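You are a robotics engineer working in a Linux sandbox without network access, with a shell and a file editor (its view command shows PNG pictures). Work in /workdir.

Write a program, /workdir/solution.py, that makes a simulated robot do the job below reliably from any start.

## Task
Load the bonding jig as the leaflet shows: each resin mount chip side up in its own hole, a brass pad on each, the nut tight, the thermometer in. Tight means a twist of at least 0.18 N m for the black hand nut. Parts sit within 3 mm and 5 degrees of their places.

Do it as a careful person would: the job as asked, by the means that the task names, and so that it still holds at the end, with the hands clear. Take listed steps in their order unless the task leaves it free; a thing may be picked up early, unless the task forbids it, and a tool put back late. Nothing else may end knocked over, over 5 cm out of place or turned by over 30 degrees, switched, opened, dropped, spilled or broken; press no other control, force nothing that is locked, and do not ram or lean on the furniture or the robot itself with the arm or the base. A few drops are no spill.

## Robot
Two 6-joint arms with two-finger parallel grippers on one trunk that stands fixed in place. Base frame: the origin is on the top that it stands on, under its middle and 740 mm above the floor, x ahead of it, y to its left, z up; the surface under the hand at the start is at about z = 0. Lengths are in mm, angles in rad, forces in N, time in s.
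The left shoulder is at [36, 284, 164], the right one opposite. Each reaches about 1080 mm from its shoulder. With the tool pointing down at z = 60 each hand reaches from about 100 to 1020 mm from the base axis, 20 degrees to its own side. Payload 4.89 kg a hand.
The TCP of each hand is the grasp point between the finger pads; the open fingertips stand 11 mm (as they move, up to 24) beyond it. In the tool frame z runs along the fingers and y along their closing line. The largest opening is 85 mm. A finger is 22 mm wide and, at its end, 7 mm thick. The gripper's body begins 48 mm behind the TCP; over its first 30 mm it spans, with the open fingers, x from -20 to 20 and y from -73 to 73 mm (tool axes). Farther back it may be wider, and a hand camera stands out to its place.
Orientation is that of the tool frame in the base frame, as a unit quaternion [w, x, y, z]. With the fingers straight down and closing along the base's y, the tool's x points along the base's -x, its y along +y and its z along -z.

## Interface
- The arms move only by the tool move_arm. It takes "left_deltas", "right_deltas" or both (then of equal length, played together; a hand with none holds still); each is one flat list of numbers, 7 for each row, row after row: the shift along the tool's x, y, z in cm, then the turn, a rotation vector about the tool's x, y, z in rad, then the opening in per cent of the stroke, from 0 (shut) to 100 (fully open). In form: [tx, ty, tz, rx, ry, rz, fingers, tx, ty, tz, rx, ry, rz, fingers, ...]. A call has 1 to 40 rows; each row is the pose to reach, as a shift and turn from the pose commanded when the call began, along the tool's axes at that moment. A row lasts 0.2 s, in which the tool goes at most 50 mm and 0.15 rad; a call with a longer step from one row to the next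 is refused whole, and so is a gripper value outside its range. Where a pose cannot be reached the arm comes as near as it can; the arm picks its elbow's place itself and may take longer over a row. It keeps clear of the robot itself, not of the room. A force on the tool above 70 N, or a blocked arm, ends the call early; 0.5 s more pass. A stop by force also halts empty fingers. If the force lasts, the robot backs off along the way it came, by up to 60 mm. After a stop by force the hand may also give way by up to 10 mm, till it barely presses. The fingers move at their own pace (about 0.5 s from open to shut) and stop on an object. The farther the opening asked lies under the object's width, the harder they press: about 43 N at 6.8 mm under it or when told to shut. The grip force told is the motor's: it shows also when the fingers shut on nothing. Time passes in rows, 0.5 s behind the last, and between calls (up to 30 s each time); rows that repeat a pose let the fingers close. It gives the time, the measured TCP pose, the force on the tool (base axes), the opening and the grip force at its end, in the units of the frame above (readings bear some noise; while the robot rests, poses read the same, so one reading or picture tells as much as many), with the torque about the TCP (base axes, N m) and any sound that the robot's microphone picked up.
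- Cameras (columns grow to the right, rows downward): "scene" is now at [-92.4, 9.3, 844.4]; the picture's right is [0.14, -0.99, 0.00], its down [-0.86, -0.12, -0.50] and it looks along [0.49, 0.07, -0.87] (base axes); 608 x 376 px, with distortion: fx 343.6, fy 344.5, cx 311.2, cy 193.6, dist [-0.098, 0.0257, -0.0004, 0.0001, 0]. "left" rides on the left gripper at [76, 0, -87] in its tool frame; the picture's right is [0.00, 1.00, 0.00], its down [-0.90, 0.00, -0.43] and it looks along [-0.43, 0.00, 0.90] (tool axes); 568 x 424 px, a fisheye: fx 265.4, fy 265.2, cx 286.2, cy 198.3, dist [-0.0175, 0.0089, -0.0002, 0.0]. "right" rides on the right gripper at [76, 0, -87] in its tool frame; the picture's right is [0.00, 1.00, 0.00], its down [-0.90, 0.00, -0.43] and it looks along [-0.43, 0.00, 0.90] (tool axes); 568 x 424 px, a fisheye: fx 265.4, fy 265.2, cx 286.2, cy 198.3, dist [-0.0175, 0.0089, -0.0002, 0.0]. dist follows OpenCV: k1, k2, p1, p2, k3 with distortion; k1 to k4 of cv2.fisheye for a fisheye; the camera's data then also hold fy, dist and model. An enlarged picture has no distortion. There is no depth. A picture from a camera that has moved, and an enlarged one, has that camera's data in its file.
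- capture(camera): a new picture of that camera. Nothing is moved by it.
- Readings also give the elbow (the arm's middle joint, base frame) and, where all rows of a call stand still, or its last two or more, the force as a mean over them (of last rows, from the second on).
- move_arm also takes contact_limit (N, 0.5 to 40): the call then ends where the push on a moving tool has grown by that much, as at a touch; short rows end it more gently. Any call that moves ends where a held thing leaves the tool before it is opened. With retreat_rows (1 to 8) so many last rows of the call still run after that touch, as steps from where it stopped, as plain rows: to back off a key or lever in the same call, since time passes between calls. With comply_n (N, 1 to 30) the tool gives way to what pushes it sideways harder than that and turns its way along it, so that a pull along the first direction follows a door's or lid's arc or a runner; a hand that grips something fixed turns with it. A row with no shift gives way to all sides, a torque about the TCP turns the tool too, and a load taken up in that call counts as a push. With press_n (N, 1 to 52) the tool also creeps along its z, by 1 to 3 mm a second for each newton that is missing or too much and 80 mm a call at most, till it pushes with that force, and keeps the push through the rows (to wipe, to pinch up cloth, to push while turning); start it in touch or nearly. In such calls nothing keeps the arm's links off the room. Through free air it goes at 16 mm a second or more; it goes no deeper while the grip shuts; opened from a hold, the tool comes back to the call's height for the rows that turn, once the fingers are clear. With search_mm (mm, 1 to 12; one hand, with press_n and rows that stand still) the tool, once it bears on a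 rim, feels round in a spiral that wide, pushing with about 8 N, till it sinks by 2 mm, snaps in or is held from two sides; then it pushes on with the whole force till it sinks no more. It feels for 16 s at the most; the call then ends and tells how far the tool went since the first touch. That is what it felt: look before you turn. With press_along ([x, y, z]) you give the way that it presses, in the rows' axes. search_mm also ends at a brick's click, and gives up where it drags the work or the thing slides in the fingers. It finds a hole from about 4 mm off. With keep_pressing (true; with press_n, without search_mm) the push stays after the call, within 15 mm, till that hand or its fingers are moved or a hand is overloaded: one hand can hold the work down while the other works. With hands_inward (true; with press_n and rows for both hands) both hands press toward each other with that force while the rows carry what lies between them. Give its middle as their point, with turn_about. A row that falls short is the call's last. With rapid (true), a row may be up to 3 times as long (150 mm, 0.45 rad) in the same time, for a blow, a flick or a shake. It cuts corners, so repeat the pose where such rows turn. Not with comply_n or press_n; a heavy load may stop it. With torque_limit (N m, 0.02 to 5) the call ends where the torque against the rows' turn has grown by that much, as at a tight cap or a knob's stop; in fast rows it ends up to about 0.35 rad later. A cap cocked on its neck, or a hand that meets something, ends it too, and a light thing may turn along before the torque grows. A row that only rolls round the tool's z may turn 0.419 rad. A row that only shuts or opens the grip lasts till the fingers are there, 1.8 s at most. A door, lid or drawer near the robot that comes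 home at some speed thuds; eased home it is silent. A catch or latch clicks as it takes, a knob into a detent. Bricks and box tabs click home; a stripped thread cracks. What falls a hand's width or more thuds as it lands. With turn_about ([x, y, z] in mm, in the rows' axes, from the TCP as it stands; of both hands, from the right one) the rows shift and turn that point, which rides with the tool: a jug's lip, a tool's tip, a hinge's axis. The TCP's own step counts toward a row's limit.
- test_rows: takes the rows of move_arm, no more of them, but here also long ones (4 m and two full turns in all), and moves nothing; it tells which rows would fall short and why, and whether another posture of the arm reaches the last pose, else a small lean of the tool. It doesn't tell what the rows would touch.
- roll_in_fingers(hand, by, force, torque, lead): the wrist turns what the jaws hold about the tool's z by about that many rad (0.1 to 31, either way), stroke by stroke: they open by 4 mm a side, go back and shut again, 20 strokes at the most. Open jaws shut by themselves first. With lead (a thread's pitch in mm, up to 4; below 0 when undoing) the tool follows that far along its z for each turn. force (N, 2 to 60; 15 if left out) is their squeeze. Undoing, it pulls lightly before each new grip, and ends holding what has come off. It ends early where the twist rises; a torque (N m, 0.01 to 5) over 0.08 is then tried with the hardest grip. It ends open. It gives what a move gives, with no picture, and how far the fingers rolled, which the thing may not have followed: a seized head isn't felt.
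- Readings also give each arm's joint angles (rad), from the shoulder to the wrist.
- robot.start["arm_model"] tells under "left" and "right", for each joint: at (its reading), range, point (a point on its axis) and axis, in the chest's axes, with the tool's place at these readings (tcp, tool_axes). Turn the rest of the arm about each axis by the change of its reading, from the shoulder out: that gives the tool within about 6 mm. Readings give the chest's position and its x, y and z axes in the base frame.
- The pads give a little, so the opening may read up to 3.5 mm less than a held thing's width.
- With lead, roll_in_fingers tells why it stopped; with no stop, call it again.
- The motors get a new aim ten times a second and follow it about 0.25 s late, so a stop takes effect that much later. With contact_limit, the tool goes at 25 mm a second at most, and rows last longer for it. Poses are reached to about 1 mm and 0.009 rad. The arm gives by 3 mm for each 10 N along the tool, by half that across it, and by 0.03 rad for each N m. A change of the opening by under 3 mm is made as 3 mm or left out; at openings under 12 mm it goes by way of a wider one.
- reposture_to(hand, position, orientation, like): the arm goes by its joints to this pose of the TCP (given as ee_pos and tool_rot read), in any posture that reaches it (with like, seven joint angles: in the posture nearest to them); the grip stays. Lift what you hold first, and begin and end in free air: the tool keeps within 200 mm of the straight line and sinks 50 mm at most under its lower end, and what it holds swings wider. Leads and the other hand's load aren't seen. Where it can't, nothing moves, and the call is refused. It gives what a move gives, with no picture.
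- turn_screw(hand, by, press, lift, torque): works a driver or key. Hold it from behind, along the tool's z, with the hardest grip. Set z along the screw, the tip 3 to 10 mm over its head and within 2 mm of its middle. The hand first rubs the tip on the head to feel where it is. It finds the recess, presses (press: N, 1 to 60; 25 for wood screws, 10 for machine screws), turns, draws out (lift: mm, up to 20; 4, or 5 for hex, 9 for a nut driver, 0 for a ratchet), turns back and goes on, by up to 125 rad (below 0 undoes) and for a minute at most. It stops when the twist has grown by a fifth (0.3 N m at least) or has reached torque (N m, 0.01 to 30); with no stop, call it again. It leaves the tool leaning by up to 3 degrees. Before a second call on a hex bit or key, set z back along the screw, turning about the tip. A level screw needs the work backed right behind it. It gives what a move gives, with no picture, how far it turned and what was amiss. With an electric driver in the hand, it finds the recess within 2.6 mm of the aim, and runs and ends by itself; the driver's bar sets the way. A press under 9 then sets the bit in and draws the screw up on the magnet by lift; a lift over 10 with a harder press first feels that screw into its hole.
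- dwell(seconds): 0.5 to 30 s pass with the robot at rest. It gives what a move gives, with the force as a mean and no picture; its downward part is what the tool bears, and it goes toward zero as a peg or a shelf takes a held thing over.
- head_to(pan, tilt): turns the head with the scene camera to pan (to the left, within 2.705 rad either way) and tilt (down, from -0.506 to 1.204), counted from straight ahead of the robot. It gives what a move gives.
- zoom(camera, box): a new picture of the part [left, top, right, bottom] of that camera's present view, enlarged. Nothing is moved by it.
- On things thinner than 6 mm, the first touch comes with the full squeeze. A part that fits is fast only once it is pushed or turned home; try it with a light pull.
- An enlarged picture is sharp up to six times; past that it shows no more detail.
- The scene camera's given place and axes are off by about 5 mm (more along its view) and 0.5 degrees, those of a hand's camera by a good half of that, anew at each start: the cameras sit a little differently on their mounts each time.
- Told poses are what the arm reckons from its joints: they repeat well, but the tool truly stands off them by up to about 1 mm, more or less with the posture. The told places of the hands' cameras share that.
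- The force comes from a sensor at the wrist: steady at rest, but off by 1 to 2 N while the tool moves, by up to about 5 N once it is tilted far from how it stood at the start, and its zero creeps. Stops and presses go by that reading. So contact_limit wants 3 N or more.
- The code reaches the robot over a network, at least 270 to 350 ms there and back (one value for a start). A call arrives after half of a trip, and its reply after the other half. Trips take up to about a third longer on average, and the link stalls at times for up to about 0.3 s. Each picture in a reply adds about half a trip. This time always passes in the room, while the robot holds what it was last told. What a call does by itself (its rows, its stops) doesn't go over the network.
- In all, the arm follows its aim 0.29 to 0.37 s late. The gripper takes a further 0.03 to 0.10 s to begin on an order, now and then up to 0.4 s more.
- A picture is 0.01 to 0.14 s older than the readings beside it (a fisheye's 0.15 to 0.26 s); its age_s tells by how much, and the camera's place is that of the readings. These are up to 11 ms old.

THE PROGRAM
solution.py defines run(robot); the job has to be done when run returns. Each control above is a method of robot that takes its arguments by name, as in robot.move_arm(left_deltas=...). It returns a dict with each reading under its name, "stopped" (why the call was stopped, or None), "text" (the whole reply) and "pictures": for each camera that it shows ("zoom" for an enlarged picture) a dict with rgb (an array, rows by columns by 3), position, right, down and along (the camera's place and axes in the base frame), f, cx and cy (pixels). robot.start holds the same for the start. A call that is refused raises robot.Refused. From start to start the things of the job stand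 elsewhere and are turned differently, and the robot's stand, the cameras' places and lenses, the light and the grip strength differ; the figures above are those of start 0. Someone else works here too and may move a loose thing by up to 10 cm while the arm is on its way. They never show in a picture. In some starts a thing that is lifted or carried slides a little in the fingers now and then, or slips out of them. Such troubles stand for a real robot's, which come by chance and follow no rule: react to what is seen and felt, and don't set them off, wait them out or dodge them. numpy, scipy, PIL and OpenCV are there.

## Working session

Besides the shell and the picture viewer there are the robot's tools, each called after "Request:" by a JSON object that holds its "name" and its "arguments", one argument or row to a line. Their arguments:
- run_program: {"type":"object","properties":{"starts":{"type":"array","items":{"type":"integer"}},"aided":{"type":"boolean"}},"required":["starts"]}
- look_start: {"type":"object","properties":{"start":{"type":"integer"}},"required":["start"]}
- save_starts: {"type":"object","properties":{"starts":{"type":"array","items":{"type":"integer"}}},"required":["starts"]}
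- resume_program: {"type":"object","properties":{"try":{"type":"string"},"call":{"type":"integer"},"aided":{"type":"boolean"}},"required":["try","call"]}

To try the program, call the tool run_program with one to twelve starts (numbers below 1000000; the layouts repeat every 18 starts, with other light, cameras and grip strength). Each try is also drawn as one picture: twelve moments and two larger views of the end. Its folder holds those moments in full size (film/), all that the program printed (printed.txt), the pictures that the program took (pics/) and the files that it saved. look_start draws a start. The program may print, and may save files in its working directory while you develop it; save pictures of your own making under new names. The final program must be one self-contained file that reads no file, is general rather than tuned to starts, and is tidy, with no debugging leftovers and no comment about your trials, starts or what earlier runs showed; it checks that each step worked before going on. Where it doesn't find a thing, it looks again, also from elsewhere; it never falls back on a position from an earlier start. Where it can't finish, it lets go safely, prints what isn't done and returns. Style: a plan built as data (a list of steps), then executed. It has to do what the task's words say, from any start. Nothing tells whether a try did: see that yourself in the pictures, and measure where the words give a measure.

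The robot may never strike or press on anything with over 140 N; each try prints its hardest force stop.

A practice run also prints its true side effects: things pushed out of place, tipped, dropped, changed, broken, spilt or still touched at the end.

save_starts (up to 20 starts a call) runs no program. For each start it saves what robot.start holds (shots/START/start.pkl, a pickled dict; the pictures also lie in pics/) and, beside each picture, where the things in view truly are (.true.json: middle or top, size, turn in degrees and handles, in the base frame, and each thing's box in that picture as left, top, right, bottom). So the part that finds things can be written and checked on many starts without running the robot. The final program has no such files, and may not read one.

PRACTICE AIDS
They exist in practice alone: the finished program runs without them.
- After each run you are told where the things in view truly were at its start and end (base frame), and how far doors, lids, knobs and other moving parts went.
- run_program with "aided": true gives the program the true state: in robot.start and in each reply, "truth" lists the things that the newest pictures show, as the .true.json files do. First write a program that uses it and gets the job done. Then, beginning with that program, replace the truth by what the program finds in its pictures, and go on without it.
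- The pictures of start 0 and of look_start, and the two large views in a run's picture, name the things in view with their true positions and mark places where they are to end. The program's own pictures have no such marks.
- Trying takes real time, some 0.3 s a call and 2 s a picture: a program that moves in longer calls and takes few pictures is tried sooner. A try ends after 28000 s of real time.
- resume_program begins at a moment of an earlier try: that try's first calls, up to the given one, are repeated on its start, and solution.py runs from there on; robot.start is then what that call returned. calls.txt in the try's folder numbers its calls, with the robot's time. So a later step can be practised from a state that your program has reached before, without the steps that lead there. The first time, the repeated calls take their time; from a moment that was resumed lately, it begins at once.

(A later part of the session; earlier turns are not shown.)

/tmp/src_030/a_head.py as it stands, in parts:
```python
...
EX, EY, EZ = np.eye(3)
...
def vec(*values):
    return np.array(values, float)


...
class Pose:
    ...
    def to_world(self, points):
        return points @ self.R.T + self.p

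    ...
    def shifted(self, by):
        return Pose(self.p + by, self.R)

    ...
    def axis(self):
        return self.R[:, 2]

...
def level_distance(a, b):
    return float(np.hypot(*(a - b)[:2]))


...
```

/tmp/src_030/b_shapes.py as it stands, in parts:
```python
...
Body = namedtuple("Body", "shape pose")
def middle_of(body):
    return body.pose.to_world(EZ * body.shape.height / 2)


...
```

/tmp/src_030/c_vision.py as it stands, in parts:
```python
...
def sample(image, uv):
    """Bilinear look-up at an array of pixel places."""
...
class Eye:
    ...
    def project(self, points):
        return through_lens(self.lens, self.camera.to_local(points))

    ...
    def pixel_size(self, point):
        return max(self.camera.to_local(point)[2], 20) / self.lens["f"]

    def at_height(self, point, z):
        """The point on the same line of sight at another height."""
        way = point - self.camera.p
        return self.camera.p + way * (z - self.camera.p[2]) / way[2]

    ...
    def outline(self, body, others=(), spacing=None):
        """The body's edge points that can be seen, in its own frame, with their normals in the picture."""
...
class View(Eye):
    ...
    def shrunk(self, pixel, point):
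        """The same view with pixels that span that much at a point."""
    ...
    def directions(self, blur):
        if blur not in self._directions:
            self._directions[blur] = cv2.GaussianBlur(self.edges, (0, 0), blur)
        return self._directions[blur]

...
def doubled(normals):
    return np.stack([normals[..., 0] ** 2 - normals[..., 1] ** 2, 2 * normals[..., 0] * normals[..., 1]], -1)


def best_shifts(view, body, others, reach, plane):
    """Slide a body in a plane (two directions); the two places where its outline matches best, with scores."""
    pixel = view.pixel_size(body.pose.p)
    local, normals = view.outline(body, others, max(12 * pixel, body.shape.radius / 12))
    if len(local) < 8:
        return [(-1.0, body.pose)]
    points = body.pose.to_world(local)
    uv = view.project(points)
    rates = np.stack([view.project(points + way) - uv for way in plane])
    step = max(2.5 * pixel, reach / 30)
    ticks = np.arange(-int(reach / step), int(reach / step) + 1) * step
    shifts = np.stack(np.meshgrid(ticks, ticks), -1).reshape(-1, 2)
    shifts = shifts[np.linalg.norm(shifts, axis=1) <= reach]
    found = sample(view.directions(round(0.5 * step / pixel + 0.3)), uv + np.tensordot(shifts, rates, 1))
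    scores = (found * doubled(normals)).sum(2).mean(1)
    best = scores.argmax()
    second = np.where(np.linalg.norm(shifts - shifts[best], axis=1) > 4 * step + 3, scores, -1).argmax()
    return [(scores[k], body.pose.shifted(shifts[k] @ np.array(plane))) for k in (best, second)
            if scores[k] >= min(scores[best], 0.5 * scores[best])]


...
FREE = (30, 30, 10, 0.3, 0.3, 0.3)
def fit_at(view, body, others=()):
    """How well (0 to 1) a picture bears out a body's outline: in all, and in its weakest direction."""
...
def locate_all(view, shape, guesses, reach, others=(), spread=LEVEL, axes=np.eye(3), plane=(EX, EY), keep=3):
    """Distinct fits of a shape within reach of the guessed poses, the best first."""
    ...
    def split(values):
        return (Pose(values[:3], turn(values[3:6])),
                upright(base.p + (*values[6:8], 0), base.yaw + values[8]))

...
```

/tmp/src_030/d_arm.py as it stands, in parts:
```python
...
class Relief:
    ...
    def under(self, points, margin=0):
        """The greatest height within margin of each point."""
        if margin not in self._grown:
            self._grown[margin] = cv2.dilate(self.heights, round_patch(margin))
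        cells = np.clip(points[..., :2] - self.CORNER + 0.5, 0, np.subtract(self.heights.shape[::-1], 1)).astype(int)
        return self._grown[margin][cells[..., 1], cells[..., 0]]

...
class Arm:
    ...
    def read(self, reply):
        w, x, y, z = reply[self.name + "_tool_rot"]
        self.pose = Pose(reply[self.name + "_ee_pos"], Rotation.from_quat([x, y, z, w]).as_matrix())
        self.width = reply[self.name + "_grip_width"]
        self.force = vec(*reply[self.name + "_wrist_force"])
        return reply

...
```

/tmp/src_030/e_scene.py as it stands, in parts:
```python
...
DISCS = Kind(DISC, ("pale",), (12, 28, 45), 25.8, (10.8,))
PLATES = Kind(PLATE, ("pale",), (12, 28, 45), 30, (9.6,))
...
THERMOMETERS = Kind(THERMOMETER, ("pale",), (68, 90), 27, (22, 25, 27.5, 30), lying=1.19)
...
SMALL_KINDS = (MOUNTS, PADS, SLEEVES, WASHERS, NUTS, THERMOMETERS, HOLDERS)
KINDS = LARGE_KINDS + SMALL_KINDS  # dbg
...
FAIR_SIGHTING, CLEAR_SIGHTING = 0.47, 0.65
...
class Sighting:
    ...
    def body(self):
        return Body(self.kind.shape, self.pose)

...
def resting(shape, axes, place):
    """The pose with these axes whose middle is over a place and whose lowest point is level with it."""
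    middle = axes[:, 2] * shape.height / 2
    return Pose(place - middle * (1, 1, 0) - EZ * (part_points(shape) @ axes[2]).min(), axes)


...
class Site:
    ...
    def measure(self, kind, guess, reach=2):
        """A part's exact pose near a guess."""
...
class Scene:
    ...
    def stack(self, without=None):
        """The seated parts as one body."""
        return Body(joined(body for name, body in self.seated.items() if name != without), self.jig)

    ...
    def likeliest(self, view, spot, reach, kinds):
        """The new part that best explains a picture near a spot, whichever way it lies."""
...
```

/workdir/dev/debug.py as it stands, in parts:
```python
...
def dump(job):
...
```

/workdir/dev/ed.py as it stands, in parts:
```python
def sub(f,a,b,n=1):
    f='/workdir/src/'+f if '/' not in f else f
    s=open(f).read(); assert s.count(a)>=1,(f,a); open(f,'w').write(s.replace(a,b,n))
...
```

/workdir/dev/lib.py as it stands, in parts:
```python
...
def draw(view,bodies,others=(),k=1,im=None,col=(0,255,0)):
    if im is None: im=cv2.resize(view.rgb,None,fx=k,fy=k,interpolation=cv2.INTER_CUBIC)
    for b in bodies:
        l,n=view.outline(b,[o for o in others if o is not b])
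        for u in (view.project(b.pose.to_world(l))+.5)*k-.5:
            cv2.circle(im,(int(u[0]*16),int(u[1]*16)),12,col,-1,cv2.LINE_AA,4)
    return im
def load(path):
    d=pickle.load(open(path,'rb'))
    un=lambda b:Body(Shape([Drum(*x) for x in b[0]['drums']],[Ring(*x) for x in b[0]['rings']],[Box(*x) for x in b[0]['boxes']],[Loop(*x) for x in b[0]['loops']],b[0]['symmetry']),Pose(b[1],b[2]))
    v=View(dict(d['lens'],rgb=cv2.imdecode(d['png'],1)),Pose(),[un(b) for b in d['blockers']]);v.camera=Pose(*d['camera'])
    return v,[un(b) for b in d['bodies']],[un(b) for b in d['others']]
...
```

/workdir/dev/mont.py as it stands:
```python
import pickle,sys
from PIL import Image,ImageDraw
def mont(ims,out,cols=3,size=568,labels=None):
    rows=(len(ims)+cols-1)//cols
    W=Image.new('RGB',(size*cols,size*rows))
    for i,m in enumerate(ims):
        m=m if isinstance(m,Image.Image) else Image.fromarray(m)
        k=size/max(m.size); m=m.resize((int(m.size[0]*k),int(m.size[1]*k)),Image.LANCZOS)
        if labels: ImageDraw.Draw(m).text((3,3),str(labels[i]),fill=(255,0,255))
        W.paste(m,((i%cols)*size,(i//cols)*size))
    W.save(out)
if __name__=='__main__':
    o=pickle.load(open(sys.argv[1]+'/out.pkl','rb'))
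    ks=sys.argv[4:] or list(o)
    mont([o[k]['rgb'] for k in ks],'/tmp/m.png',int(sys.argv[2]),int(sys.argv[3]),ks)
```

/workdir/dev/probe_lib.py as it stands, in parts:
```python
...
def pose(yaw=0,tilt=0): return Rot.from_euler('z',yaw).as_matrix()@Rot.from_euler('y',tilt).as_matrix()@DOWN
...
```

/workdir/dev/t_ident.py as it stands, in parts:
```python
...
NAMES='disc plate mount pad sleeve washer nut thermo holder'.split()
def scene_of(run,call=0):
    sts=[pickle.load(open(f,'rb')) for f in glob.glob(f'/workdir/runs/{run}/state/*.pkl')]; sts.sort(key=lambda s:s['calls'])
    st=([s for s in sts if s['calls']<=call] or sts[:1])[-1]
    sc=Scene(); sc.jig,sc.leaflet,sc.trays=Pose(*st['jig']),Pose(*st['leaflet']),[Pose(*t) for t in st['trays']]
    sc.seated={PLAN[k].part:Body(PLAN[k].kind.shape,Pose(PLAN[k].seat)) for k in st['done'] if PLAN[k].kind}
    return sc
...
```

View /tmp/m.png

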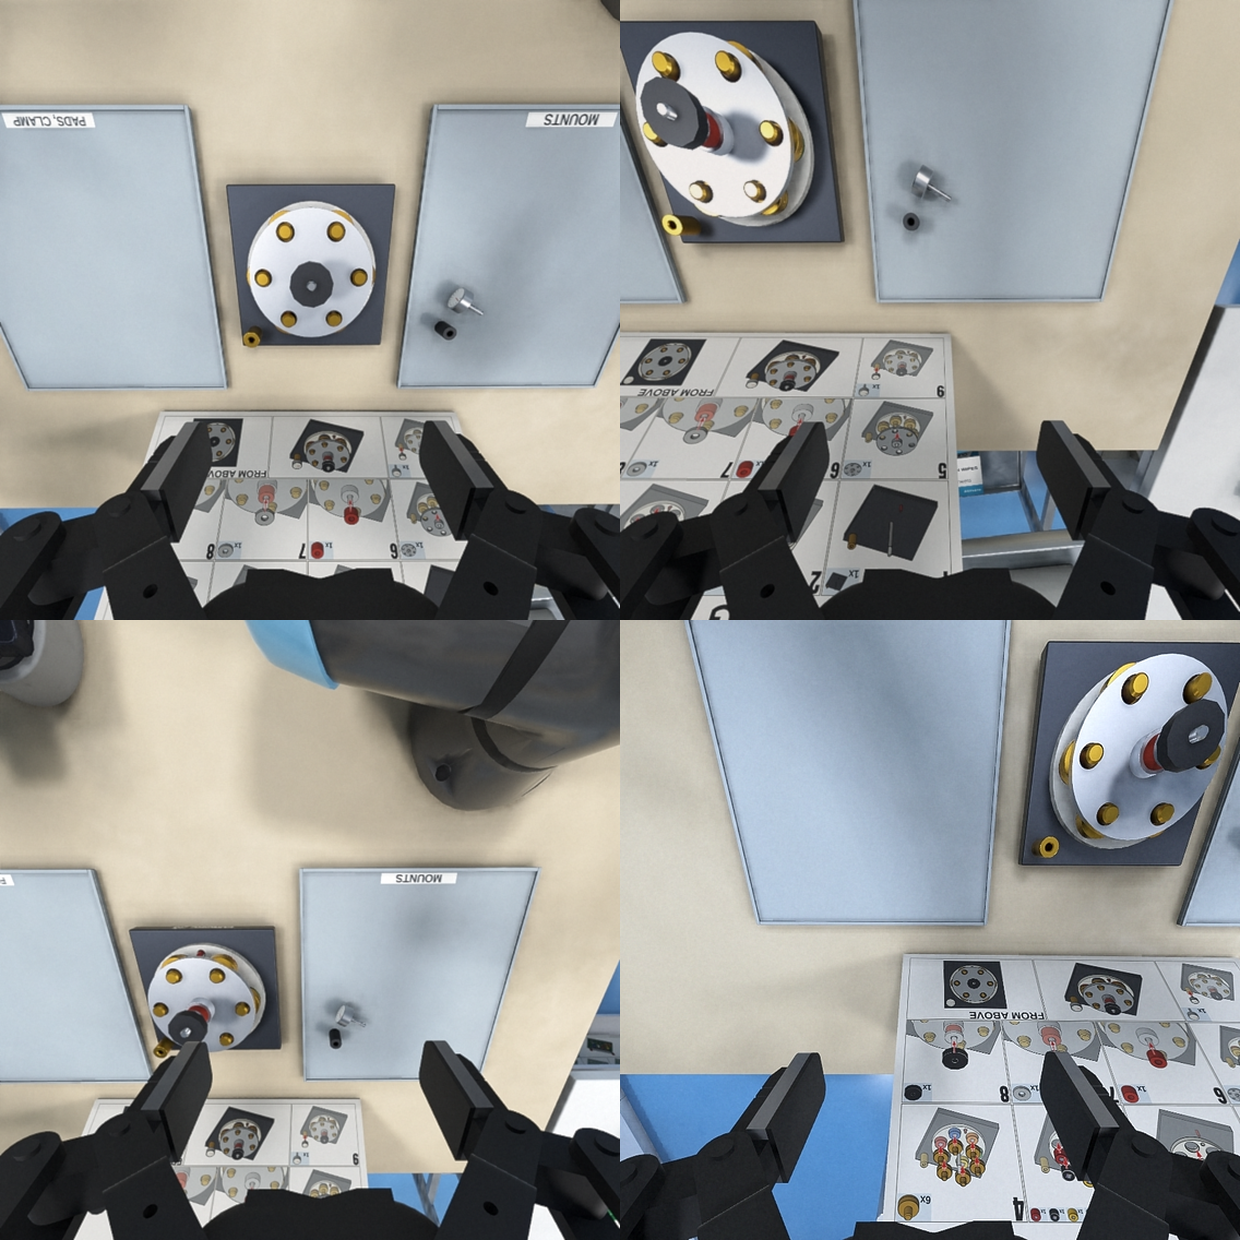

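```bash
cd /workdir; awk 'NR>1346 && NR<1830' runs/030_start8/log.txt | grep -E -A3 "spot \[(3[5-9]|4[01])[0-9.]*,(2[7-9]|3[01])" | cut -c1-200 | head -50; cat dev/t_ident.py
```

```text
 691 1595.3 2637 spot [375.10,284.40,18] 0.637
 692 1595.3 2639 chip 14.150
 692 1595.3 2639 chip 62.756
 692 1595.3 2640 chip 2.144
--
 693 1595.3 2646 spot [371.10,288.40,18] 0.604
 694 1595.3 2648 chip 13.082
 694 1595.3 2648 chip 60.389
 694 1595.3 2649 chip 5.767
--
 705 1637.6 2711 spot [399.93,278.25,18] 0.607
 706 1637.6 2713    identify ((8 0 0.840) (7 180 0.230))
 706 1637.6 2713       pic dbg/324_identify
 706 1637.6 2713 spot [199.93,246.25,18] 0.539
--
 709 1637.6 2727 spot [371.93,286.25,18] 0.395
 710 1637.6 2730 chip 36.451
 710 1637.6 2730 chip 32.002
 710 1637.6 2732    identify ((5 0 0.200) (7 0 0.200) (2 95 0.190) (2 96 0.180))
--
 713 1637.6 2748 spot [387.93,314.25,18] 0.258
 714 1637.6 2751 chip 65.125
 714 1637.6 2751 chip 27.832
 714 1637.6 2752    identify ((7 72 0.300) (4 76 0.280) (7 0 0.210) (4 85 0.210))
--
 719 1673.4 2774 spot [405.93,283.25,18] 0.576
 720 1673.4 2776    identify ((8 0 0.810) (4 0 0.160) (5 0 0.140))
 720 1673.4 2776       pic dbg/337_identify
 720 1673.4 2776 spot [377.93,295.25,18] 0.488
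 721 1673.4 2778 chip 43.488
 721 1673.4 2779 chip 2.899
 721 1673.4 2779 chip 20.242
--
 723 1673.4 2792 spot [357.93,279.25,18] 0.182
 724 1673.4 2795 chip 54.424
 724 1673.4 2796 chip 6.986
 724 1673.4 2798    identify ((7 93 0.400) (6 84 0.280) (7 95 0.220) (3 89 0.210))
--
 729 1673.4 2823 spot [385.93,319.25,18] 0.151
 730 1673.4 2825 chip 36.174
 730 1673.4 2826 chip 11.540
 730 1673.4 2826 chip 5.279
--
 731 1673.4 2832 spot [417.93,275.25,18] 0.147
 732 1673.4 2836 chip 24.551
 732 1673.4 2836 chip 11.546
 732 1673.4 2838    identify ((7 79 0.090) (7 78 0.080))
--
 738 1718.0 2864 spot [373.93,307.25,18] 0.380
 739 1718.0 2867 chip 36.191
"""python dev/t_ident.py RUNDIR... : re-run identify on saved crops (neighbours and trays as saved)."""
import sys,time; sys.path.insert(0,'/workdir/dev')
import lib
from lib import *
NAMES='disc plate mount pad sleeve washer nut thermo holder'.split()
def scene_of(run,call=0):
    sts=[pickle.load(open(f,'rb')) for f in glob.glob(f'/workdir/runs/{run}/state/*.pkl')]; sts.sort(key=lambda s:s['calls'])
    st=([s for s in sts if s['calls']<=call] or sts[:1])[-1]
    sc=Scene(); sc.jig,sc.leaflet,sc.trays=Pose(*st['jig']),Pose(*st['leaflet']),[Pose(*t) for t in st['trays']]
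    sc.seated={PLAN[k].part:Body(PLAN[k].kind.shape,Pose(PLAN[k].seat)) for k in st['done'] if PLAN[k].kind}
    return sc
if __name__=='__main__':
    ims,labs=[],[]
    for arg in sys.argv[1:]:
        run,*only=arg.split(':')
        sc=scene_of(run); calls={l.split()[4][4:7]:int(l.split()[0]) for l in open(f'/workdir/runs/{run}/log.txt') if ' pic ' in l}
        if only and '-' in only[0]: a,b=only[0].split('-'); only=[','.join('%03d'%k for k in range(int(a),int(b)+1))]; sc=scene_of(run,calls[a])
        for f in sorted(glob.glob(f'/workdir/runs/{run}/dbg/*identify.pkl')):
            n=f.split('/')[-1][:3]
            if only and n not in only[0].split(','): continue
            v,b,o=load(f); more=pickle.load(open(f,'rb'))['more']
            big=v.pixel_size(more['spot'])*568>150 and b and b[0].shape.radius>40
            kinds=[DISCS if b[0].shape.radius>65 else PLATES] if big else SMALL_KINDS
            if more.get('reach',30)<30: continue
            msg=[]; lib.note=lambda *a: msg.append(a) if 'identify' in a[0] else None
            t=time.time(); n0=len(sc.loose); sc.identify(lambda p,r:v,more['spot'],kinds); new=sc.loose[n0:]
            print(run[4:],n,'%.1fs'%(time.time()-t),'+'+','.join(NAMES[KINDS.index(s.kind)] for s in new),' '.join('%s/%d/%.2f'%(NAMES[k],t,m) for k,t,m in msg[-1][1][:3]))
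            ims.append(draw(v,[s.body for s in new])[40:-40,40:-40]); labs.append(n+' '+','.join(NAMES[KINDS.index(s.kind)]+'%.2f'%s.merit for s in new))
    cols=int(np.ceil(np.sqrt(len(ims)*1.5)))
    mont(ims,'/tmp/m.png',cols,min(400,1800//cols),labs)
```

```bash
cd /workdir; awk 'NR>1346 && NR<1830' runs/030_start8/log.txt | grep -v chip | grep -E -A2 "spot \[(3[5-9])[0-9.]*,(2[7-9]|3[01])" | grep -v '^--' | paste - - - | awk '{$2="";$3="";print}' | sed -E 's/ [0-9]+ [0-9.]+ [0-9]+ / /g' | cut -c1-170 | head -24; cat > /tmp/c12.py <<'EOF'
import sys; sys.path.insert(0,'/workdir/dev')
from lib import *
ims=[];labs=[]
for f in sorted(glob.glob('/workdir/runs/030_start8/dbg/3[1-6]?_identify.pkl')):
    m=pickle.load(open(f,'rb'))['more']
    if level_distance(m['spot'],vec(378,295,0))<30 and int(f.split('/')[-1][:3])>308:
        v,b,o=load(f); ims.append(draw(v,b)[100:-100,100:-100]); labs.append(f.split('/')[-1][:3])
print(labs); mont(ims[:9],'/tmp/m.png',3,400,labs)
EOF
python /tmp/c12.py
```

```text
691   spot [375.10,284.40,18] 0.637 identify ((8 0 0.630) (7 0 0.310) (4 89 0.300) (4 89 0.300)) pic dbg/311_identify
693   spot [371.10,288.40,18] 0.604 identify ((7 97 0.310) (7 0 0.290) (7 180 0.270) (2 91 0.250)) pic dbg/313_identify
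705   spot [399.93,278.25,18] 0.607 identify ((8 0 0.840) (7 180 0.230)) pic dbg/324_identify
709   spot [371.93,286.25,18] 0.395 identify ((5 0 0.200) (7 0 0.200) (2 95 0.190) (2 96 0.180)) pic dbg/328_identify
713   spot [387.93,314.25,18] 0.258 identify ((7 72 0.300) (4 76 0.280) (7 0 0.210) (4 85 0.210)) pic dbg/332_identify
720   spot [377.93,295.25,18] 0.488 identify ((7 93 0.340) (7 0 0.270) (4 84 0.230) (4 84 0.220)) pic dbg/338_identify
723   spot [357.93,279.25,18] 0.182 identify ((7 93 0.400) (6 84 0.280) (7 95 0.220) (3 89 0.210)) pic dbg/341_identify
729   spot [385.93,319.25,18] 0.151 identify ((7 93 0.350) (7 90 0.310) (4 84 0.290) (7 0 0.250)) pic dbg/347_identify
738   spot [373.93,307.25,18] 0.380 identify ((2 58 0.190) (3 58 0.170) (7 77 0.170) (3 58 0.170)) pic dbg/355_identify
748   spot [389.93,285.25,18] 0.647 identify ((8 0 0.780) (7 180 0.210) (2 0 0.180)) pic dbg/364_identify
750   spot [369.93,289.25,18] 0.534 identify ((2 60 0.280) (7 0 0.240) (7 0 0.230) (2 55 0.220)) pic dbg/366_identify
769   spot [385.93,313.25,18] 0.181 identify ((7 63 0.260) (2 120 0.240) (2 56 0.230) (5 0 0.180)) pic dbg/385_identify
781   spot [375.93,279.25,18] 0.631 identify ((8 0 0.730) (7 180 0.290) (7 0 0.280) (7 0 0.270)) pic dbg/396_identify
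783   spot [371.93,283.25,18] 0.592 identify ((7 0 0.320) (7 180 0.290) (7 0 0.270) (7 180 0.250)) pic dbg/398_identify
795   spot [383.93,315.25,18] 0.120 identify ((7 180 0.280) (7 180 0.240) (5 0 0.220) (2 0 0.210)) pic dbg/410_identify
['311', '313', '324', '328', '332', '338', '341', '342', '347', '348', '355', '362', '364', '366']
```

View /tmp/m.png

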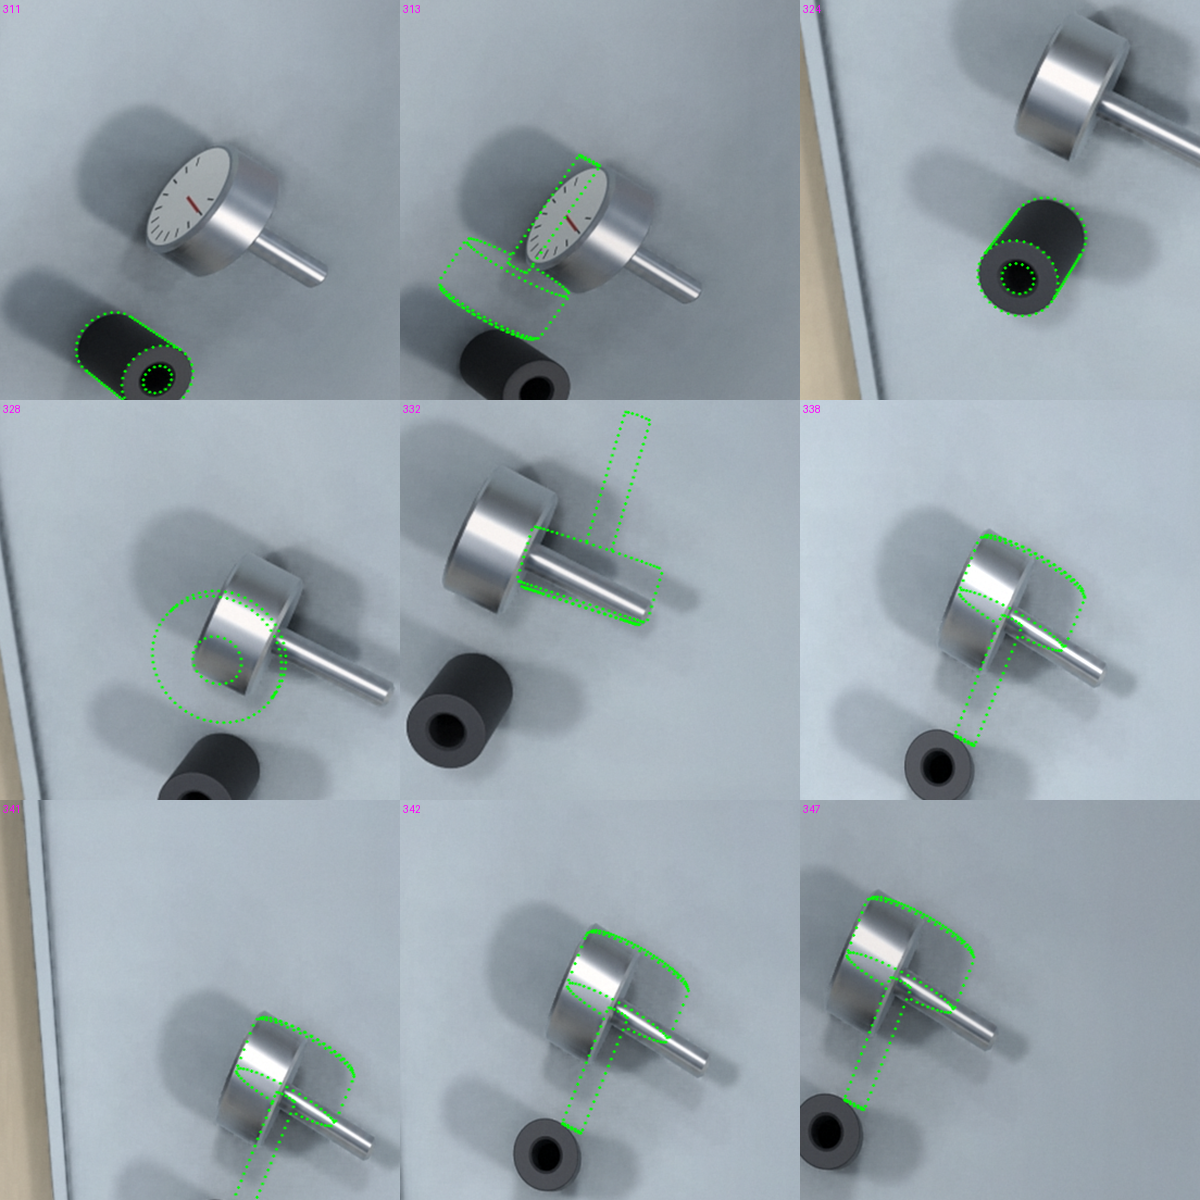

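```bash
cd /workdir; cat > /tmp/c13.py <<'EOF'
import sys; sys.path.insert(0,'/workdir/dev')
import lib
from lib import *
from t_ident import scene_of
sc=scene_of('030_start8',680)
ims=[]
for n in ('313','328','338','366'):
    f=f'/workdir/runs/030_start8/dbg/{n}_identify.pkl'; v,b,o=load(f); spot=pickle.load(open(f,'rb'))['more']['spot']
    coarse,site=v.shrunk(0.7,spot),sc.site(v,spot); kind=THERMOMETERS
    floor=vec(*spot[:2],site.ground.under(spot))
    g=[Body(kind.shape,resting(kind.shape,a,floor)) for a in kind.attitudes]
    g=[x.pose.shifted(v.at_height(spot,middle_of(x)[2])-middle_of(x)) for x in g]
    rough=sorted((fd for p in g for fd in best_shifts(coarse,Body(kind.shape,p),site.others,30,(EX,EY))),key=lambda x:-x[0])
    print(n,[(round(s,2),round(np.degrees(p.tilt)),round(np.degrees(np.arctan2(p.axis[1],p.axis[0])))) for s,p in rough[:8]])
    fits=locate_all(coarse,kind.shape,g,30,site.others,FREE,keep=20)
    print('  ',[(round(f.quality,2),round(np.degrees(f.pose.tilt)),round(np.degrees(np.arctan2(f.pose.axis[1],f.pose.axis[0])))) for f in fits[:5]])
    m=[site.measure(kind,f.pose) for f in fits[:3]]
    print('  ',[(round(s.merit,2),s.pose.p.round(),round(np.degrees(s.pose.tilt))) for s in m])
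    ims.append(draw(v,[Body(kind.shape,fits[0].pose)])[140:-140,140:-140])
mont(ims,'/tmp/m.png',4,350,['']*4)
EOF
python /tmp/c13.py
```

```text
313 [(np.float64(0.5), 90, -34), (np.float64(0.44), 90, -34), (np.float64(0.42), 90, -23), (np.float64(0.4), 90, -23), (np.float64(0.39), 68, -60), (np.float64(0.38), 90, 146), (np.float64(0.37), 90, -124), (np.float64(0.36), 90, 169)]
   [(0.63, 90, -120), (0.6, 90, -116), (0.46, 97, -24), (0.44, 63, -116), (0.44, 65, -107)]
   [(np.float64(0.63), array([386., 320.,  21.]), 89), (np.float64(0.61), array([385., 321.,  21.]), 90), (np.float64(0.31), array([354., 287.,  25.]), 97)]
328 [(np.float64(0.51), 68, -84), (np.float64(0.5), 68, -96), (np.float64(0.49), 68, -72), (np.float64(0.48), 68, -96), (np.float64(0.48), 68, -84), (np.float64(0.42), 68, -24), (np.float64(0.42), 68, -24), (np.float64(0.41), 68, -72)]
   [(0.46, 70, -29), (0.45, 70, -90), (0.45, 70, -90), (0.44, 73, -106), (0.43, 66, -74)]
   [(np.float64(0.25), array([357., 294.,  10.]), 69), (np.float64(0.17), array([389., 282.,  10.]), 71), (np.float64(0.16), array([387., 282.,  10.]), 70)]
338 [(np.float64(0.52), 90, 158), (np.float64(0.46), 90, 146), (np.float64(0.44), 90, -23), (np.float64(0.44), 90, -34), (np.float64(0.42), 90, -23), (np.float64(0.41), 90, 158), (np.float64(0.39), 90, 169), (np.float64(0.38), 90, -34)]
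   [(0.58, 93, 155), (0.54, 94, 150), (0.52, 91, -29), (0.5, 84, 151), (0.48, 90, 163)]
   [(np.float64(0.34), array([400., 286.,  31.]), 93), (np.float64(0.23), array([399., 285.,  31.]), 94), (np.float64(0.22), array([343., 327.,  22.]), 93)]
366 [(np.float64(0.53), 90, -90), (np.float64(0.39), 68, -36), (np.float64(0.39), 68, -24), (np.float64(0.38), 90, -101), (np.float64(0.38), 90, -90), (np.float64(0.37), 68, -36), (np.float64(0.37), 68, -24), (np.float64(0.34), 90, -79)]
   [(0.7, 91, -118), (0.7, 91, -118), (0.47, 69, -37), (0.46, 69, -35), (0.44, 63, -147)]
   [(np.float64(0.63), array([386., 321.,  21.]), 90), (np.float64(0.63), array([386., 321.,  21.]), 90), (np.float64(0.17), array([349., 328.,  10.]), 69)]
```

View /tmp/m.png

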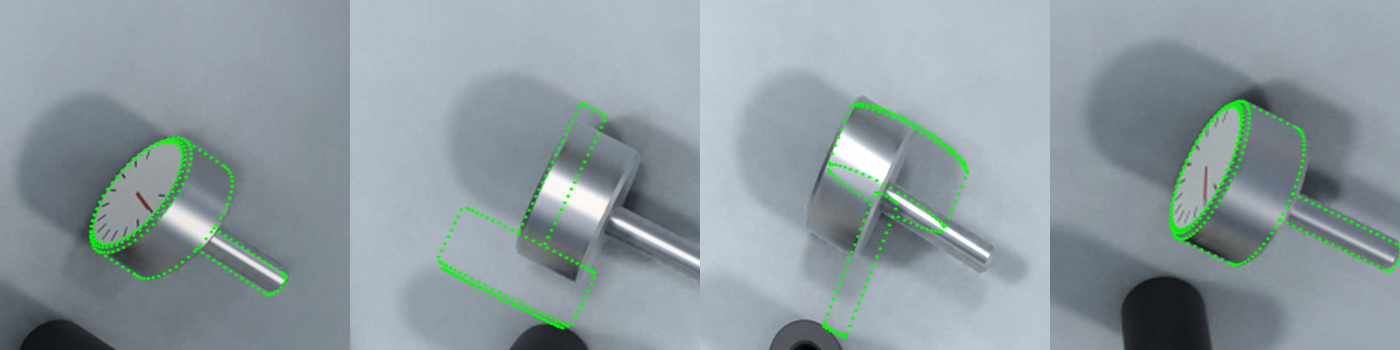

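```bash
cd /workdir; cat > dev/t_lying.py <<'EOF'
"""Detection rate of lying parts on saved close-ups.  python dev/t_lying.py [make]"""
import sys,time; sys.path.insert(0,'/workdir/dev')
import lib
from lib import *
from t_ident import scene_of,NAMES
def make():
    cases=[]
    for run in sorted(glob.glob('/workdir/runs/0[23]*')):
        name=run.split('/')[-1]
        if not os.path.exists(run+'/log.txt') or not glob.glob(run+'/state/*.pkl') or name<'021': continue
        calls={l.split()[4][4:].split('_')[0]:int(l.split()[0]) for l in open(run+'/log.txt') if ' pic ' in l}
        for f in sorted(glob.glob(run+'/dbg/*_identify.pkl')):
            d=pickle.load(open(f,'rb')); m=d['more']; n=f.split('/')[-1].split('_')[0]
            if m.get('reach')!=30: continue
            if name=='030_start8' and int(n)>308:
                if int(n)<560 and level_distance(m['spot'],vec(374,298,0))<24: cases.append((name,calls[n],f,7,vec(375.5,302.5,21.5)))
                continue
            if not d['bodies']: continue
            v,b,o=load(f); k=[i for i,K in enumerate(KINDS) if K.shape.height==b[0].shape.height and abs(K.shape.radius-b[0].shape.radius)<.1][0]
            if k>1 and 0.3<b[0].pose.tilt<2.9 and fit_at(v,b[0]).quality>0.6 and level_distance(middle_of(b[0]),m['spot'])<25:
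                sc=scene_of(name,calls[n])
                if sc.site(v,m['spot']).measure(KINDS[k],b[0].pose).merit>0.58: cases.append((name,calls[n],f,k,middle_of(b[0])))
    pickle.dump(cases,open('/tmp/lying.pkl','wb')); print(len(cases),Counter((c[0][:3],c[3]) for c in cases))
def test(only=None,kinds=None):
    res={};t=time.time()
    for name,call,f,k,mid in pickle.load(open('/tmp/lying.pkl','rb')):
        hard=name=='030_start8' and call>680
        if only and not only(hard,k): continue
        v,b,o=load(f); spot=pickle.load(open(f,'rb'))['more']['spot']; sc=scene_of(name,call)
        s=sc.likeliest(v,spot,30,kinds or [KINDS[k]])
        ok=s is not None and s.kind is KINDS[k] and np.linalg.norm(s.middle-mid)<7
        res.setdefault('hard' if hard else NAMES[k],[]).append(round(s.merit*100) if ok else 0)
    for k,v in res.items(): print(k,'%d/%d'%(sum(x>47 for x in v),len(v)),*v)
    print('%.0fs'%(time.time()-t))
if __name__=='__main__':
    make() if 'make' in sys.argv else test()
EOF
python dev/t_lying.py make; python dev/t_lying.py
```

```text
53 Counter({('030', 7): 31, ('030', 2): 9, ('029', 7): 4, ('030', 3): 3, ('029', 2): 2, ('029', 3): 2, ('030', 4): 2})
mount 11/11 72 70 72 70 73 69 70 69 71 73 81
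pad 5/5 67 70 58 69 79
thermo 15/15 70 71 76 75 63 72 66 70 64 66 59 70 70 75 73
sleeve 2/2 81 83
hard 0/20 0 0 0 0 0 0 0 0 0 0 0 0 0 0 0 0 0 0 0 0
37s
```

```bash
cd /workdir; cat > /tmp/c14.py <<'EOF'
import sys; sys.path.insert(0,'/workdir/dev')
import lib, t_lying
from lib import *
def make(sp,sig,lo,power=1):
    def best_shifts(view, body, others, reach, plane):
        pixel = view.pixel_size(body.pose.p)
        spacing=max(sp * pixel, body.shape.radius / 12)
        local, normals = view.outline(body, others, spacing)
        if len(local) < 8:
            return [(-1.0, body.pose)]
        points = body.pose.to_world(local)
        uv = view.project(points)
        rates = np.stack([view.project(points + way) - uv for way in plane])
        step = max(2.5 * pixel, reach / 30)
        ticks = np.arange(-int(reach / step), int(reach / step) + 1) * step
        shifts = np.stack(np.meshgrid(ticks, ticks), -1).reshape(-1, 2)
        shifts = shifts[np.linalg.norm(shifts, axis=1) <= reach]
        found = sample(view.directions(round(0.5 * step / pixel + 0.3)), uv + np.tensordot(shifts, rates, 1))
        d=np.linalg.norm(uv[:,None]-uv,axis=2)*pixel/spacing
        w=1/(np.exp(-(d/sig)**2)*np.maximum(doubled(normals)@doubled(normals).T,0)**power).sum(1) if sig else np.ones(len(uv))
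        scores = np.maximum((found * doubled(normals)).sum(2),lo)@w/w.sum()
        best = scores.argmax()
        second = np.where(np.linalg.norm(shifts - shifts[best], axis=1) > 4 * step + 3, scores, -1).argmax()
        return [(scores[k], body.pose.shifted(shifts[k] @ np.array(plane))) for k in (best, second)
                if scores[k] >= min(scores[best], 0.5 * scores[best])]
    return best_shifts
for a in eval(sys.argv[1]):
    print(a); lib.best_shifts=make(*a); t_lying.test(lambda hard,k:hard)
EOF
python /tmp/c14.py "[(12,0,0),(12,.7,-1,0),(12,.7,0,0),(12,.7,-1,1)]" & python /tmp/c14.py "[(6,.7,-1,0),(6,.7,0,0),(6,1,0,1)]" > /tmp/o2.txt; wait; cat /tmp/o2.txt
```

```text
(12, 0, 0)
hard 0/20 0 0 0 0 0 0 0 0 0 0 0 0 0 0 0 0 0 0 0 0
18s
(12, 0.7, -1, 0)
hard 15/20 63 63 61 62 0 0 64 63 64 63 63 63 63 0 0 0 63 63 63 63
17s
(12, 0.7, 0, 0)
hard 6/20 63 63 0 23 0 0 0 0 64 0 0 63 63 0 0 0 0 0 0 63
19s
(12, 0.7, -1, 1)
hard 13/20 63 63 61 62 38 0 0 63 64 63 63 63 63 39 0 0 63 0 63 63
16s
(6, 0.7, -1, 0)
hard 18/20 63 63 61 62 0 49 64 63 64 63 63 63 63 0 48 63 63 63 63 63
20s
(6, 0.7, 0, 0)
hard 18/20 63 63 49 62 0 49 64 63 65 63 63 63 63 0 48 63 63 63 63 63
18s
(6, 1, 0, 1)
hard 17/20 63 63 61 62 0 49 64 63 64 63 63 63 63 0 0 63 63 63 63 63
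20s
```

```bash
cd /workdir; cat dev/t_scene.py dev/t_load.py; cat > dev/t_all.py <<'EOF'
"""Re-run identify on saved close-ups that had a clear result; list the disagreements.  python dev/t_all.py RUNGLOB"""
import sys,time; sys.path.insert(0,'/workdir/dev')
import lib
from lib import *
from t_ident import scene_of,NAMES
t=time.time(); tot=bad=ghost=none=0
for run in sorted(glob.glob('/workdir/runs/'+sys.argv[1])):
    name=run.split('/')[-1]; L=[l for l in open(run+'/log.txt').read().splitlines() if ' chip ' not in l]; sc=scene_of(name); first=None
    for k,l in enumerate(L):
        if ' survey ' in l and '[' in l: sc.loose=[]
        if '== place' in l: break
        if not l.endswith('_identify'): continue
        f=f'{run}/{l.split()[-1]}.pkl'; v,b,o=load(f); m=pickle.load(open(f,'rb'))['more']
        if m['reach']!=30: continue
        big=b and b[0].shape.radius>40
        if not b and v.pixel_size(m['spot'])*568>170: continue
        kinds=[DISCS if b[0].shape.radius>65 else PLATES] if big else SMALL_KINDS
        old=L[k-1].split('identify ((')[1].split(')')[0].split() if 'identify ((' in L[k-1] else (0,0,0)
        s=sc.likeliest(v,m['spot'],30,kinds); new=(KINDS.index(s.kind),round(np.degrees(s.pose.tilt)),round(s.merit,2)) if s else (0,0,0)
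        if s and s.merit>FAIR_SIGHTING: sc.loose.append(s)
        tot+=1
        if (float(old[2])>.47)!=(new[2]>.47) or (new[2]>.47 and (int(old[0])!=new[0] or abs(new[2]-float(old[2]))>.1)): print(name,f[-16:-13],old,new); bad+=1
print(tot,'crops',bad,'differ','%.0fs'%(time.time()-t))
EOF
python dev/t_all.py '02[78]_start[24][0179]' > /tmp/o_old.txt & python dev/t_scene.py > /tmp/s_old.txt; wait; cat /tmp/o_old.txt; tail -5 /tmp/s_old.txt
```

```text
import sys,json,time; sys.path.insert(0,'/workdir/dev')
from lib import *
for run in sorted(r for a in sys.argv[1:] for r in glob.glob(f'/workdir/runs/{a}*')):
    f=sorted(glob.glob(run+'/pics/*_scene.json'))[1]
    d=json.load(open(f)); d['rgb']=cv2.imread(f[:-4]+'png')[...,::-1].copy(); view=View(d)
    places=[p for p in tiles((420,0),280,420,70) if view.shows(p,20)]
    fits=locate_all(view,BASE,[upright(p,yaw) for p in places for yaw in np.radians(range(-45,45,10))],50,keep=8)
    true=pickle.load(open(sorted(glob.glob(run+'/state/02*.pkl'))[0],'rb'))['jig'][0]
    print(run[-11:],'f%.0f'%d['f'],' '.join('%s%.2f/b%.1f'%('*' if level_distance(x.pose.p,true)<25 else '',x.quality,view.likeness(Body(BASE,x.pose))['black']) for x in fits[:6]))
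"""python dev/t_load.py RUNPREFIX... : redo the in-hand fits of saved runs."""
import sys,time,re; sys.path.insert(0,'/workdir/dev')
from lib import *
SH={round(k.shape.radius*10+k.shape.height):k.shape for k in KINDS}; rows=[]
for run in sorted(r for a in sys.argv[1:] for r in glob.glob(f'/workdir/runs/{a}*')):
    L=open(run+'/log.txt').read().splitlines()
    for a,b in zip(L,L[1:]):
        if ' pic ' not in a or not a.endswith('_load') or ' load ' not in b: continue
        v,(body,),_=load(f'{run}/{a.split()[-1]}.pkl'); n=[float(x) for x in re.findall(r'-?\d+\.?\d*',b.split('load')[1])]
        hand=v.blockers[0].pose; held=hand.inverse()@body.pose; shape=SH[round(body.shape.radius*10+body.shape.height)]
        bel=hand@Pose(held.p-n[:3],turn(-np.radians(n[3:6]))@held.R)
        t=time.time(); f=fit_in_fingers(v,Body(shape,bel),hand,n[8]); d=hand.R.T@(f.pose.p-body.pose.p)
        rows.append((n[6],f.quality,time.time()-t))
        if abs(f.quality-n[6])>.06 or np.linalg.norm(d)>1.2 or f.quality<.62: print(run[-11:],a.split()[-1][4:7],'r%d'%shape.radius,'old',n[6],np.array(n[:3]),'new %.2f'%f.quality,hand.R.T@(f.pose.p-bel.p),'%.1f deg'%np.degrees(apart(f.pose,bel)[1]))
r=np.array(rows); print(len(r),r.mean(0),r.min(0))
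027_start20 009 ['3', '0', '0.800'] (3, 0, np.float64(0.61))
027_start20 013 ['5', '0', '0.790'] (5, 0, np.float64(0.68))
027_start20 028 ['2', '0', '0.660'] (2, 0, np.float64(0.51))
027_start20 029 ['2', '0', '0.760'] (2, 0, np.float64(0.61))
027_start20 030 ['2', '0', '0.800'] (2, 0, np.float64(0.55))
027_start20 031 ['2', '0', '0.940'] (2, 0, np.float64(0.79))
027_start20 032 ['2', '0', '0.900'] (2, 0, np.float64(0.77))
027_start20 033 ['2', '0', '0.810'] (2, 0, np.float64(0.63))
027_start20 036 ['7', '0', '0.760'] (7, 0, np.float64(0.63))
028_start21 007 ['3', '0', '0.820'] (3, 0, np.float64(0.54))
028_start21 008 ['3', '0', '0.820'] (3, 0, np.float64(0.59))
028_start21 011 ['3', '0', '0.800'] (3, 0, np.float64(0.56))
028_start21 024 ['2', '0', '0.730'] (2, 0, np.float64(0.58))
028_start21 026 ['2', '0', '0.700'] (2, 0, np.float64(0.49))
028_start21 027 ['2', '0', '0.720'] (2, 0, np.float64(0.56))
028_start21 028 ['2', '0', '0.920'] (2, 0, np.float64(0.79))
028_start21 029 ['2', '0', '0.760'] (2, 0, np.float64(0.65))
028_start21 032 ['7', '0', '0.770'] (7, 0, np.float64(0.65))
028_start27 007 ['3', '0', '0.820'] (3, 0, np.float64(0.67))
028_start27 008 ['3', '0', '0.790'] (3, 0, np.float64(0.49))
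028_start27 014 ['5', '0', '0.770'] (5, 0, np.float64(0.62))
028_start27 026 ['2', '0', '0.730'] (2, 0, np.float64(0.5))
028_start27 027 ['2', '0', '0.680'] (2, 0, np.float64(0.5))
028_start27 028 ['2', '0', '0.740'] (2, 0, np.float64(0.6))
028_start27 029 ['2', '0', '0.760'] (2, 0, np.float64(0.57))
028_start27 030 ['2', '0', '0.900'] (2, 0, np.float64(0.78))
028_start27 031 ['2', '0', '0.840'] (2, 0, np.float64(0.64))
028_start40 004 ['3', '0', '0.770'] (3, 0, np.float64(0.64))
028_start40 029 ['2', '0', '0.620'] (2, 0, np.float64(0.46))
028_start40 031 ['2', '0', '0.640'] (2, 0, np.float64(0.46))
028_start40 033 ['2', '0', '0.720'] (2, 0, np.float64(0.56))
028_start40 034 ['2', '0', '0.840'] (2, 0, np.float64(0.72))
028_start40 035 ['2', '0', '0.660'] (2, 0, np.float64(0.53))
028_start40 039 ['7', '0', '0.740'] (7, 0, np.float64(0.61))
028_start41 007 ['3', '0', '0.810'] (3, 0, np.float64(0.61))
028_start41 008 ['3', '0', '0.820'] (3, 0, np.float64(0.56))
028_start41 026 ['2', '0', '0.760'] (2, 0, np.float64(0.57))
028_start41 027 ['2', '0', '0.940'] (2, 0, np.float64(0.79))
028_start41 028 ['2', '0', '0.770'] (2, 0, np.float64(0.6))
028_start41 029 ['2', '0', '0.860'] (2, 0, np.float64(0.64))
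028_start41 030 ['2', '0', '0.760'] (2, 0, np.float64(0.61))
028_start41 031 ['2', '0', '0.880'] (2, 0, np.float64(0.74))
028_start49 004 ['3', '0', '0.790'] (3, 0, np.float64(0.58))
028_start49 009 ['3', '0', '0.870'] (3, 0, np.float64(0.65))
028_start49 010 ['3', '0', '0.800'] (3, 0, np.float64(0.54))
028_start49 027 ['2', '0', '0.770'] (2, 0, np.float64(0.58))
028_start49 028 ['2', '0', '0.870'] (2, 0, np.float64(0.75))
028_start49 030 ['2', '0', '0.810'] (2, 0, np.float64(0.64))
028_start49 031 ['2', '0', '0.790'] (2, 0, np.float64(0.59))
028_start49 032 ['2', '0', '0.870'] (2, 0, np.float64(0.76))
243 crops 50 differ 539s
```

```bash
cd /workdir; cat > /tmp/e.py <<'EOF'
import sys; sys.path.insert(0,'/workdir/dev')
from ed import *
sub('c_vision.py','''    local, normals = view.outline(body, others, max(12 * pixel, body.shape.radius / 12))
''','''    spacing = max(7 * pixel, body.shape.radius / 12)
    local, normals = view.outline(body, others, spacing)
''')
sub('c_vision.py','''    scores = (found * doubled(normals)).sum(2).mean(1)
''','''    # Edges that lie on top of each other in the picture count as one.
    crowding = np.exp(-2 * np.sum(((uv[:, None] - uv) * pixel / spacing) ** 2, axis=2)).sum(1)
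    scores = np.average((found * doubled(normals)).sum(2), axis=1, weights=1 / crowding)
''')
sub('/workdir/dev/t_all.py',"sc=scene_of(name);","sc=scene_of(name,int([l for l in L if '== place' in l][0].split()[0]));")
EOF
python dev/t_scene.py 02 > /tmp/s_old.txt; python /tmp/e.py; python dev/t_scene.py 02 > /tmp/s_new.txt; paste -d'\n' /tmp/s_old.txt /tmp/s_new.txt | cut -c1-75 | paste - - | awk '{print $1,$3,$4,$5,"|",$10,$11,$12}' | head -0; python - <<'EOF'
import re
for n in ('old','new'):
    t,f=[],[]
    for l in open(f'/tmp/s_{n}.txt'):
        it=re.findall(r'(\*?)([\d.]+)/b([\d.]+)',l)
        t.append(max([float(q) for s,q,b in it[:3] if s],default=0)); f.append(max([float(q) for s,q,b in it if not s and float(b)>.25],default=0))
    print(n,len(t),'true',sorted(t)[:6],'false',sorted(f)[-4:])
EOF
```

```text
old 32 true [0.45, 0.46, 0.49, 0.49, 0.49, 0.5] false [0.27, 0.28, 0.29, 0.3]
new 32 true [0.45, 0.45, 0.48, 0.49, 0.5, 0.5] false [0, 0, 0.23, 0.27]
```

```bash
cd /workdir; (python dev/t_all.py '02[78]_start[24][0179]' > /tmp/o_new.txt &  (python dev/t_lying.py; python dev/t_load.py 028_start4) > /tmp/o2.txt; wait); cat /tmp/o_new.txt /tmp/o2.txt
```

```text
028_start27 037 ['7', '89', '0.570'] (7, 91, np.float64(0.71))
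243 crops 1 differ 491s
mount 11/11 72 70 72 71 73 65 70 69 71 73 81
pad 5/5 66 70 58 69 79
thermo 12/15 69 0 73 75 63 72 66 71 64 66 59 0 0 75 72
sleeve 2/2 81 83
hard 18/20 63 63 61 62 0 49 64 63 64 63 63 63 63 0 48 63 63 63 63 63
45s
72 [0.81 0.81 0.29] [0.68 0.68 0.14]
```

```bash
cd /workdir; python dev/build.py final; grep -n -A3 "count as one" src/c_vision.py; cat > /tmp/c15.py <<'EOF'
import sys; sys.path.insert(0,'/workdir/dev')
import lib
from lib import *
from t_ident import scene_of
kind=THERMOMETERS
for name,call,f,k,mid in pickle.load(open('/tmp/lying.pkl','rb')):
    if k!=7: continue
    v,b,o=load(f); spot=pickle.load(open(f,'rb'))['more']['spot']; sc=scene_of(name,call)
    coarse,site=v.shrunk(0.7,spot),sc.site(v,spot); floor=vec(*spot[:2],site.ground.under(spot))
    g=[Body(kind.shape,resting(kind.shape,a,floor)) for a in kind.attitudes]
    g=[x.pose.shifted(v.at_height(spot,middle_of(x)[2])-middle_of(x)) for x in g]
    out=[]
    for keep in (5,8,12,20):
        fits=locate_all(coarse,kind.shape,g,30,site.others,FREE,keep=keep)
        r=[i for i,x in enumerate(fits) if np.linalg.norm(middle_of(Body(kind.shape,x.pose))-mid)<7 and x.quality>.45]
        out.append((r[0],round(fits[r[0]].quality,2)) if r else None)
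    if out[0] is None or out[0][0]>0: print(name,f[-16:-13],out, round(np.degrees(b[0].pose.tilt)) if b else '')
EOF
python /tmp/c15.py
```

```text
1875 lines
208:    # Edges that lie on top of each other in the picture count as one.
209-    crowding = np.exp(-2 * np.sum(((uv[:, None] - uv) * pixel / spacing) ** 2, axis=2)).sum(1)
210-    scores = np.average((found * doubled(normals)).sum(2), axis=1, weights=1 / crowding)
211-    best = scores.argmax()
029_start9 036 [None, None, None, None] 91
029_start9 092 [None, None, None, None] 91
030_start8 338 [(2, 0.5), (2, 0.55), (2, 0.55), (2, 0.55)] 93
030_start8 479 [(2, 0.49), (2, 0.53), (2, 0.53), (2, 0.53)] 93
030_start9 038 [None, None, None, None] 91
030_start9 090 [None, None, None, None] 91
```

```bash
cd /workdir; cat > /tmp/c16.py <<'EOF'
import sys; sys.path.insert(0,'/workdir/dev')
import lib
from lib import *
from t_ident import scene_of
kind=THERMOMETERS; ims=[]
for name,call,f,k,mid in pickle.load(open('/tmp/lying.pkl','rb')):
    if (name,f[-16:-13]) not in (('029_start9','036'),('029_start9','092'),('030_start9','038'),('030_start9','090')): continue
    v,b,o=load(f); spot=pickle.load(open(f,'rb'))['more']['spot']; sc=scene_of(name,call)
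    s=sc.likeliest(v,spot,30,[kind]); print(mid,fit_at(v,b[0]).quality,'new',s.middle,np.degrees(s.pose.tilt),s.merit, sc.site(v,spot).ground.under(spot), spot)
    ims.append(draw(v,[s.body],im=draw(v,b),col=(255,0,0))[120:-120,120:-120])
mont(ims,'/tmp/m.png',4,350,['']*4)
EOF
python /tmp/c16.py
```

```text
[495.49 560.51  19.66] 0.7443312451304435 new [495.31 560.27  20.08] 91.0954093781724 0.6918399659567259 0.0 [481.97 566.88  10.  ]
[495.33 560.71  19.48] 0.754023271984393 new [498.22 564.23  12.86] 89.4861331091202 0.7181964191146636 0.0 [482.03 566.69  10.  ]
[494.96 560.35  20.15] 0.7483447427526163 new [497.74 564.65  12.78] 89.28072846907426 0.7576822331601315 0.0 [478.2  566.98  10.  ]
[494.95 560.12  19.97] 0.7490634295483973 new [498.12 563.83  12.87] 89.51608986254192 0.7127978394639474 0.0 [481.86 567.17  10.  ]
```

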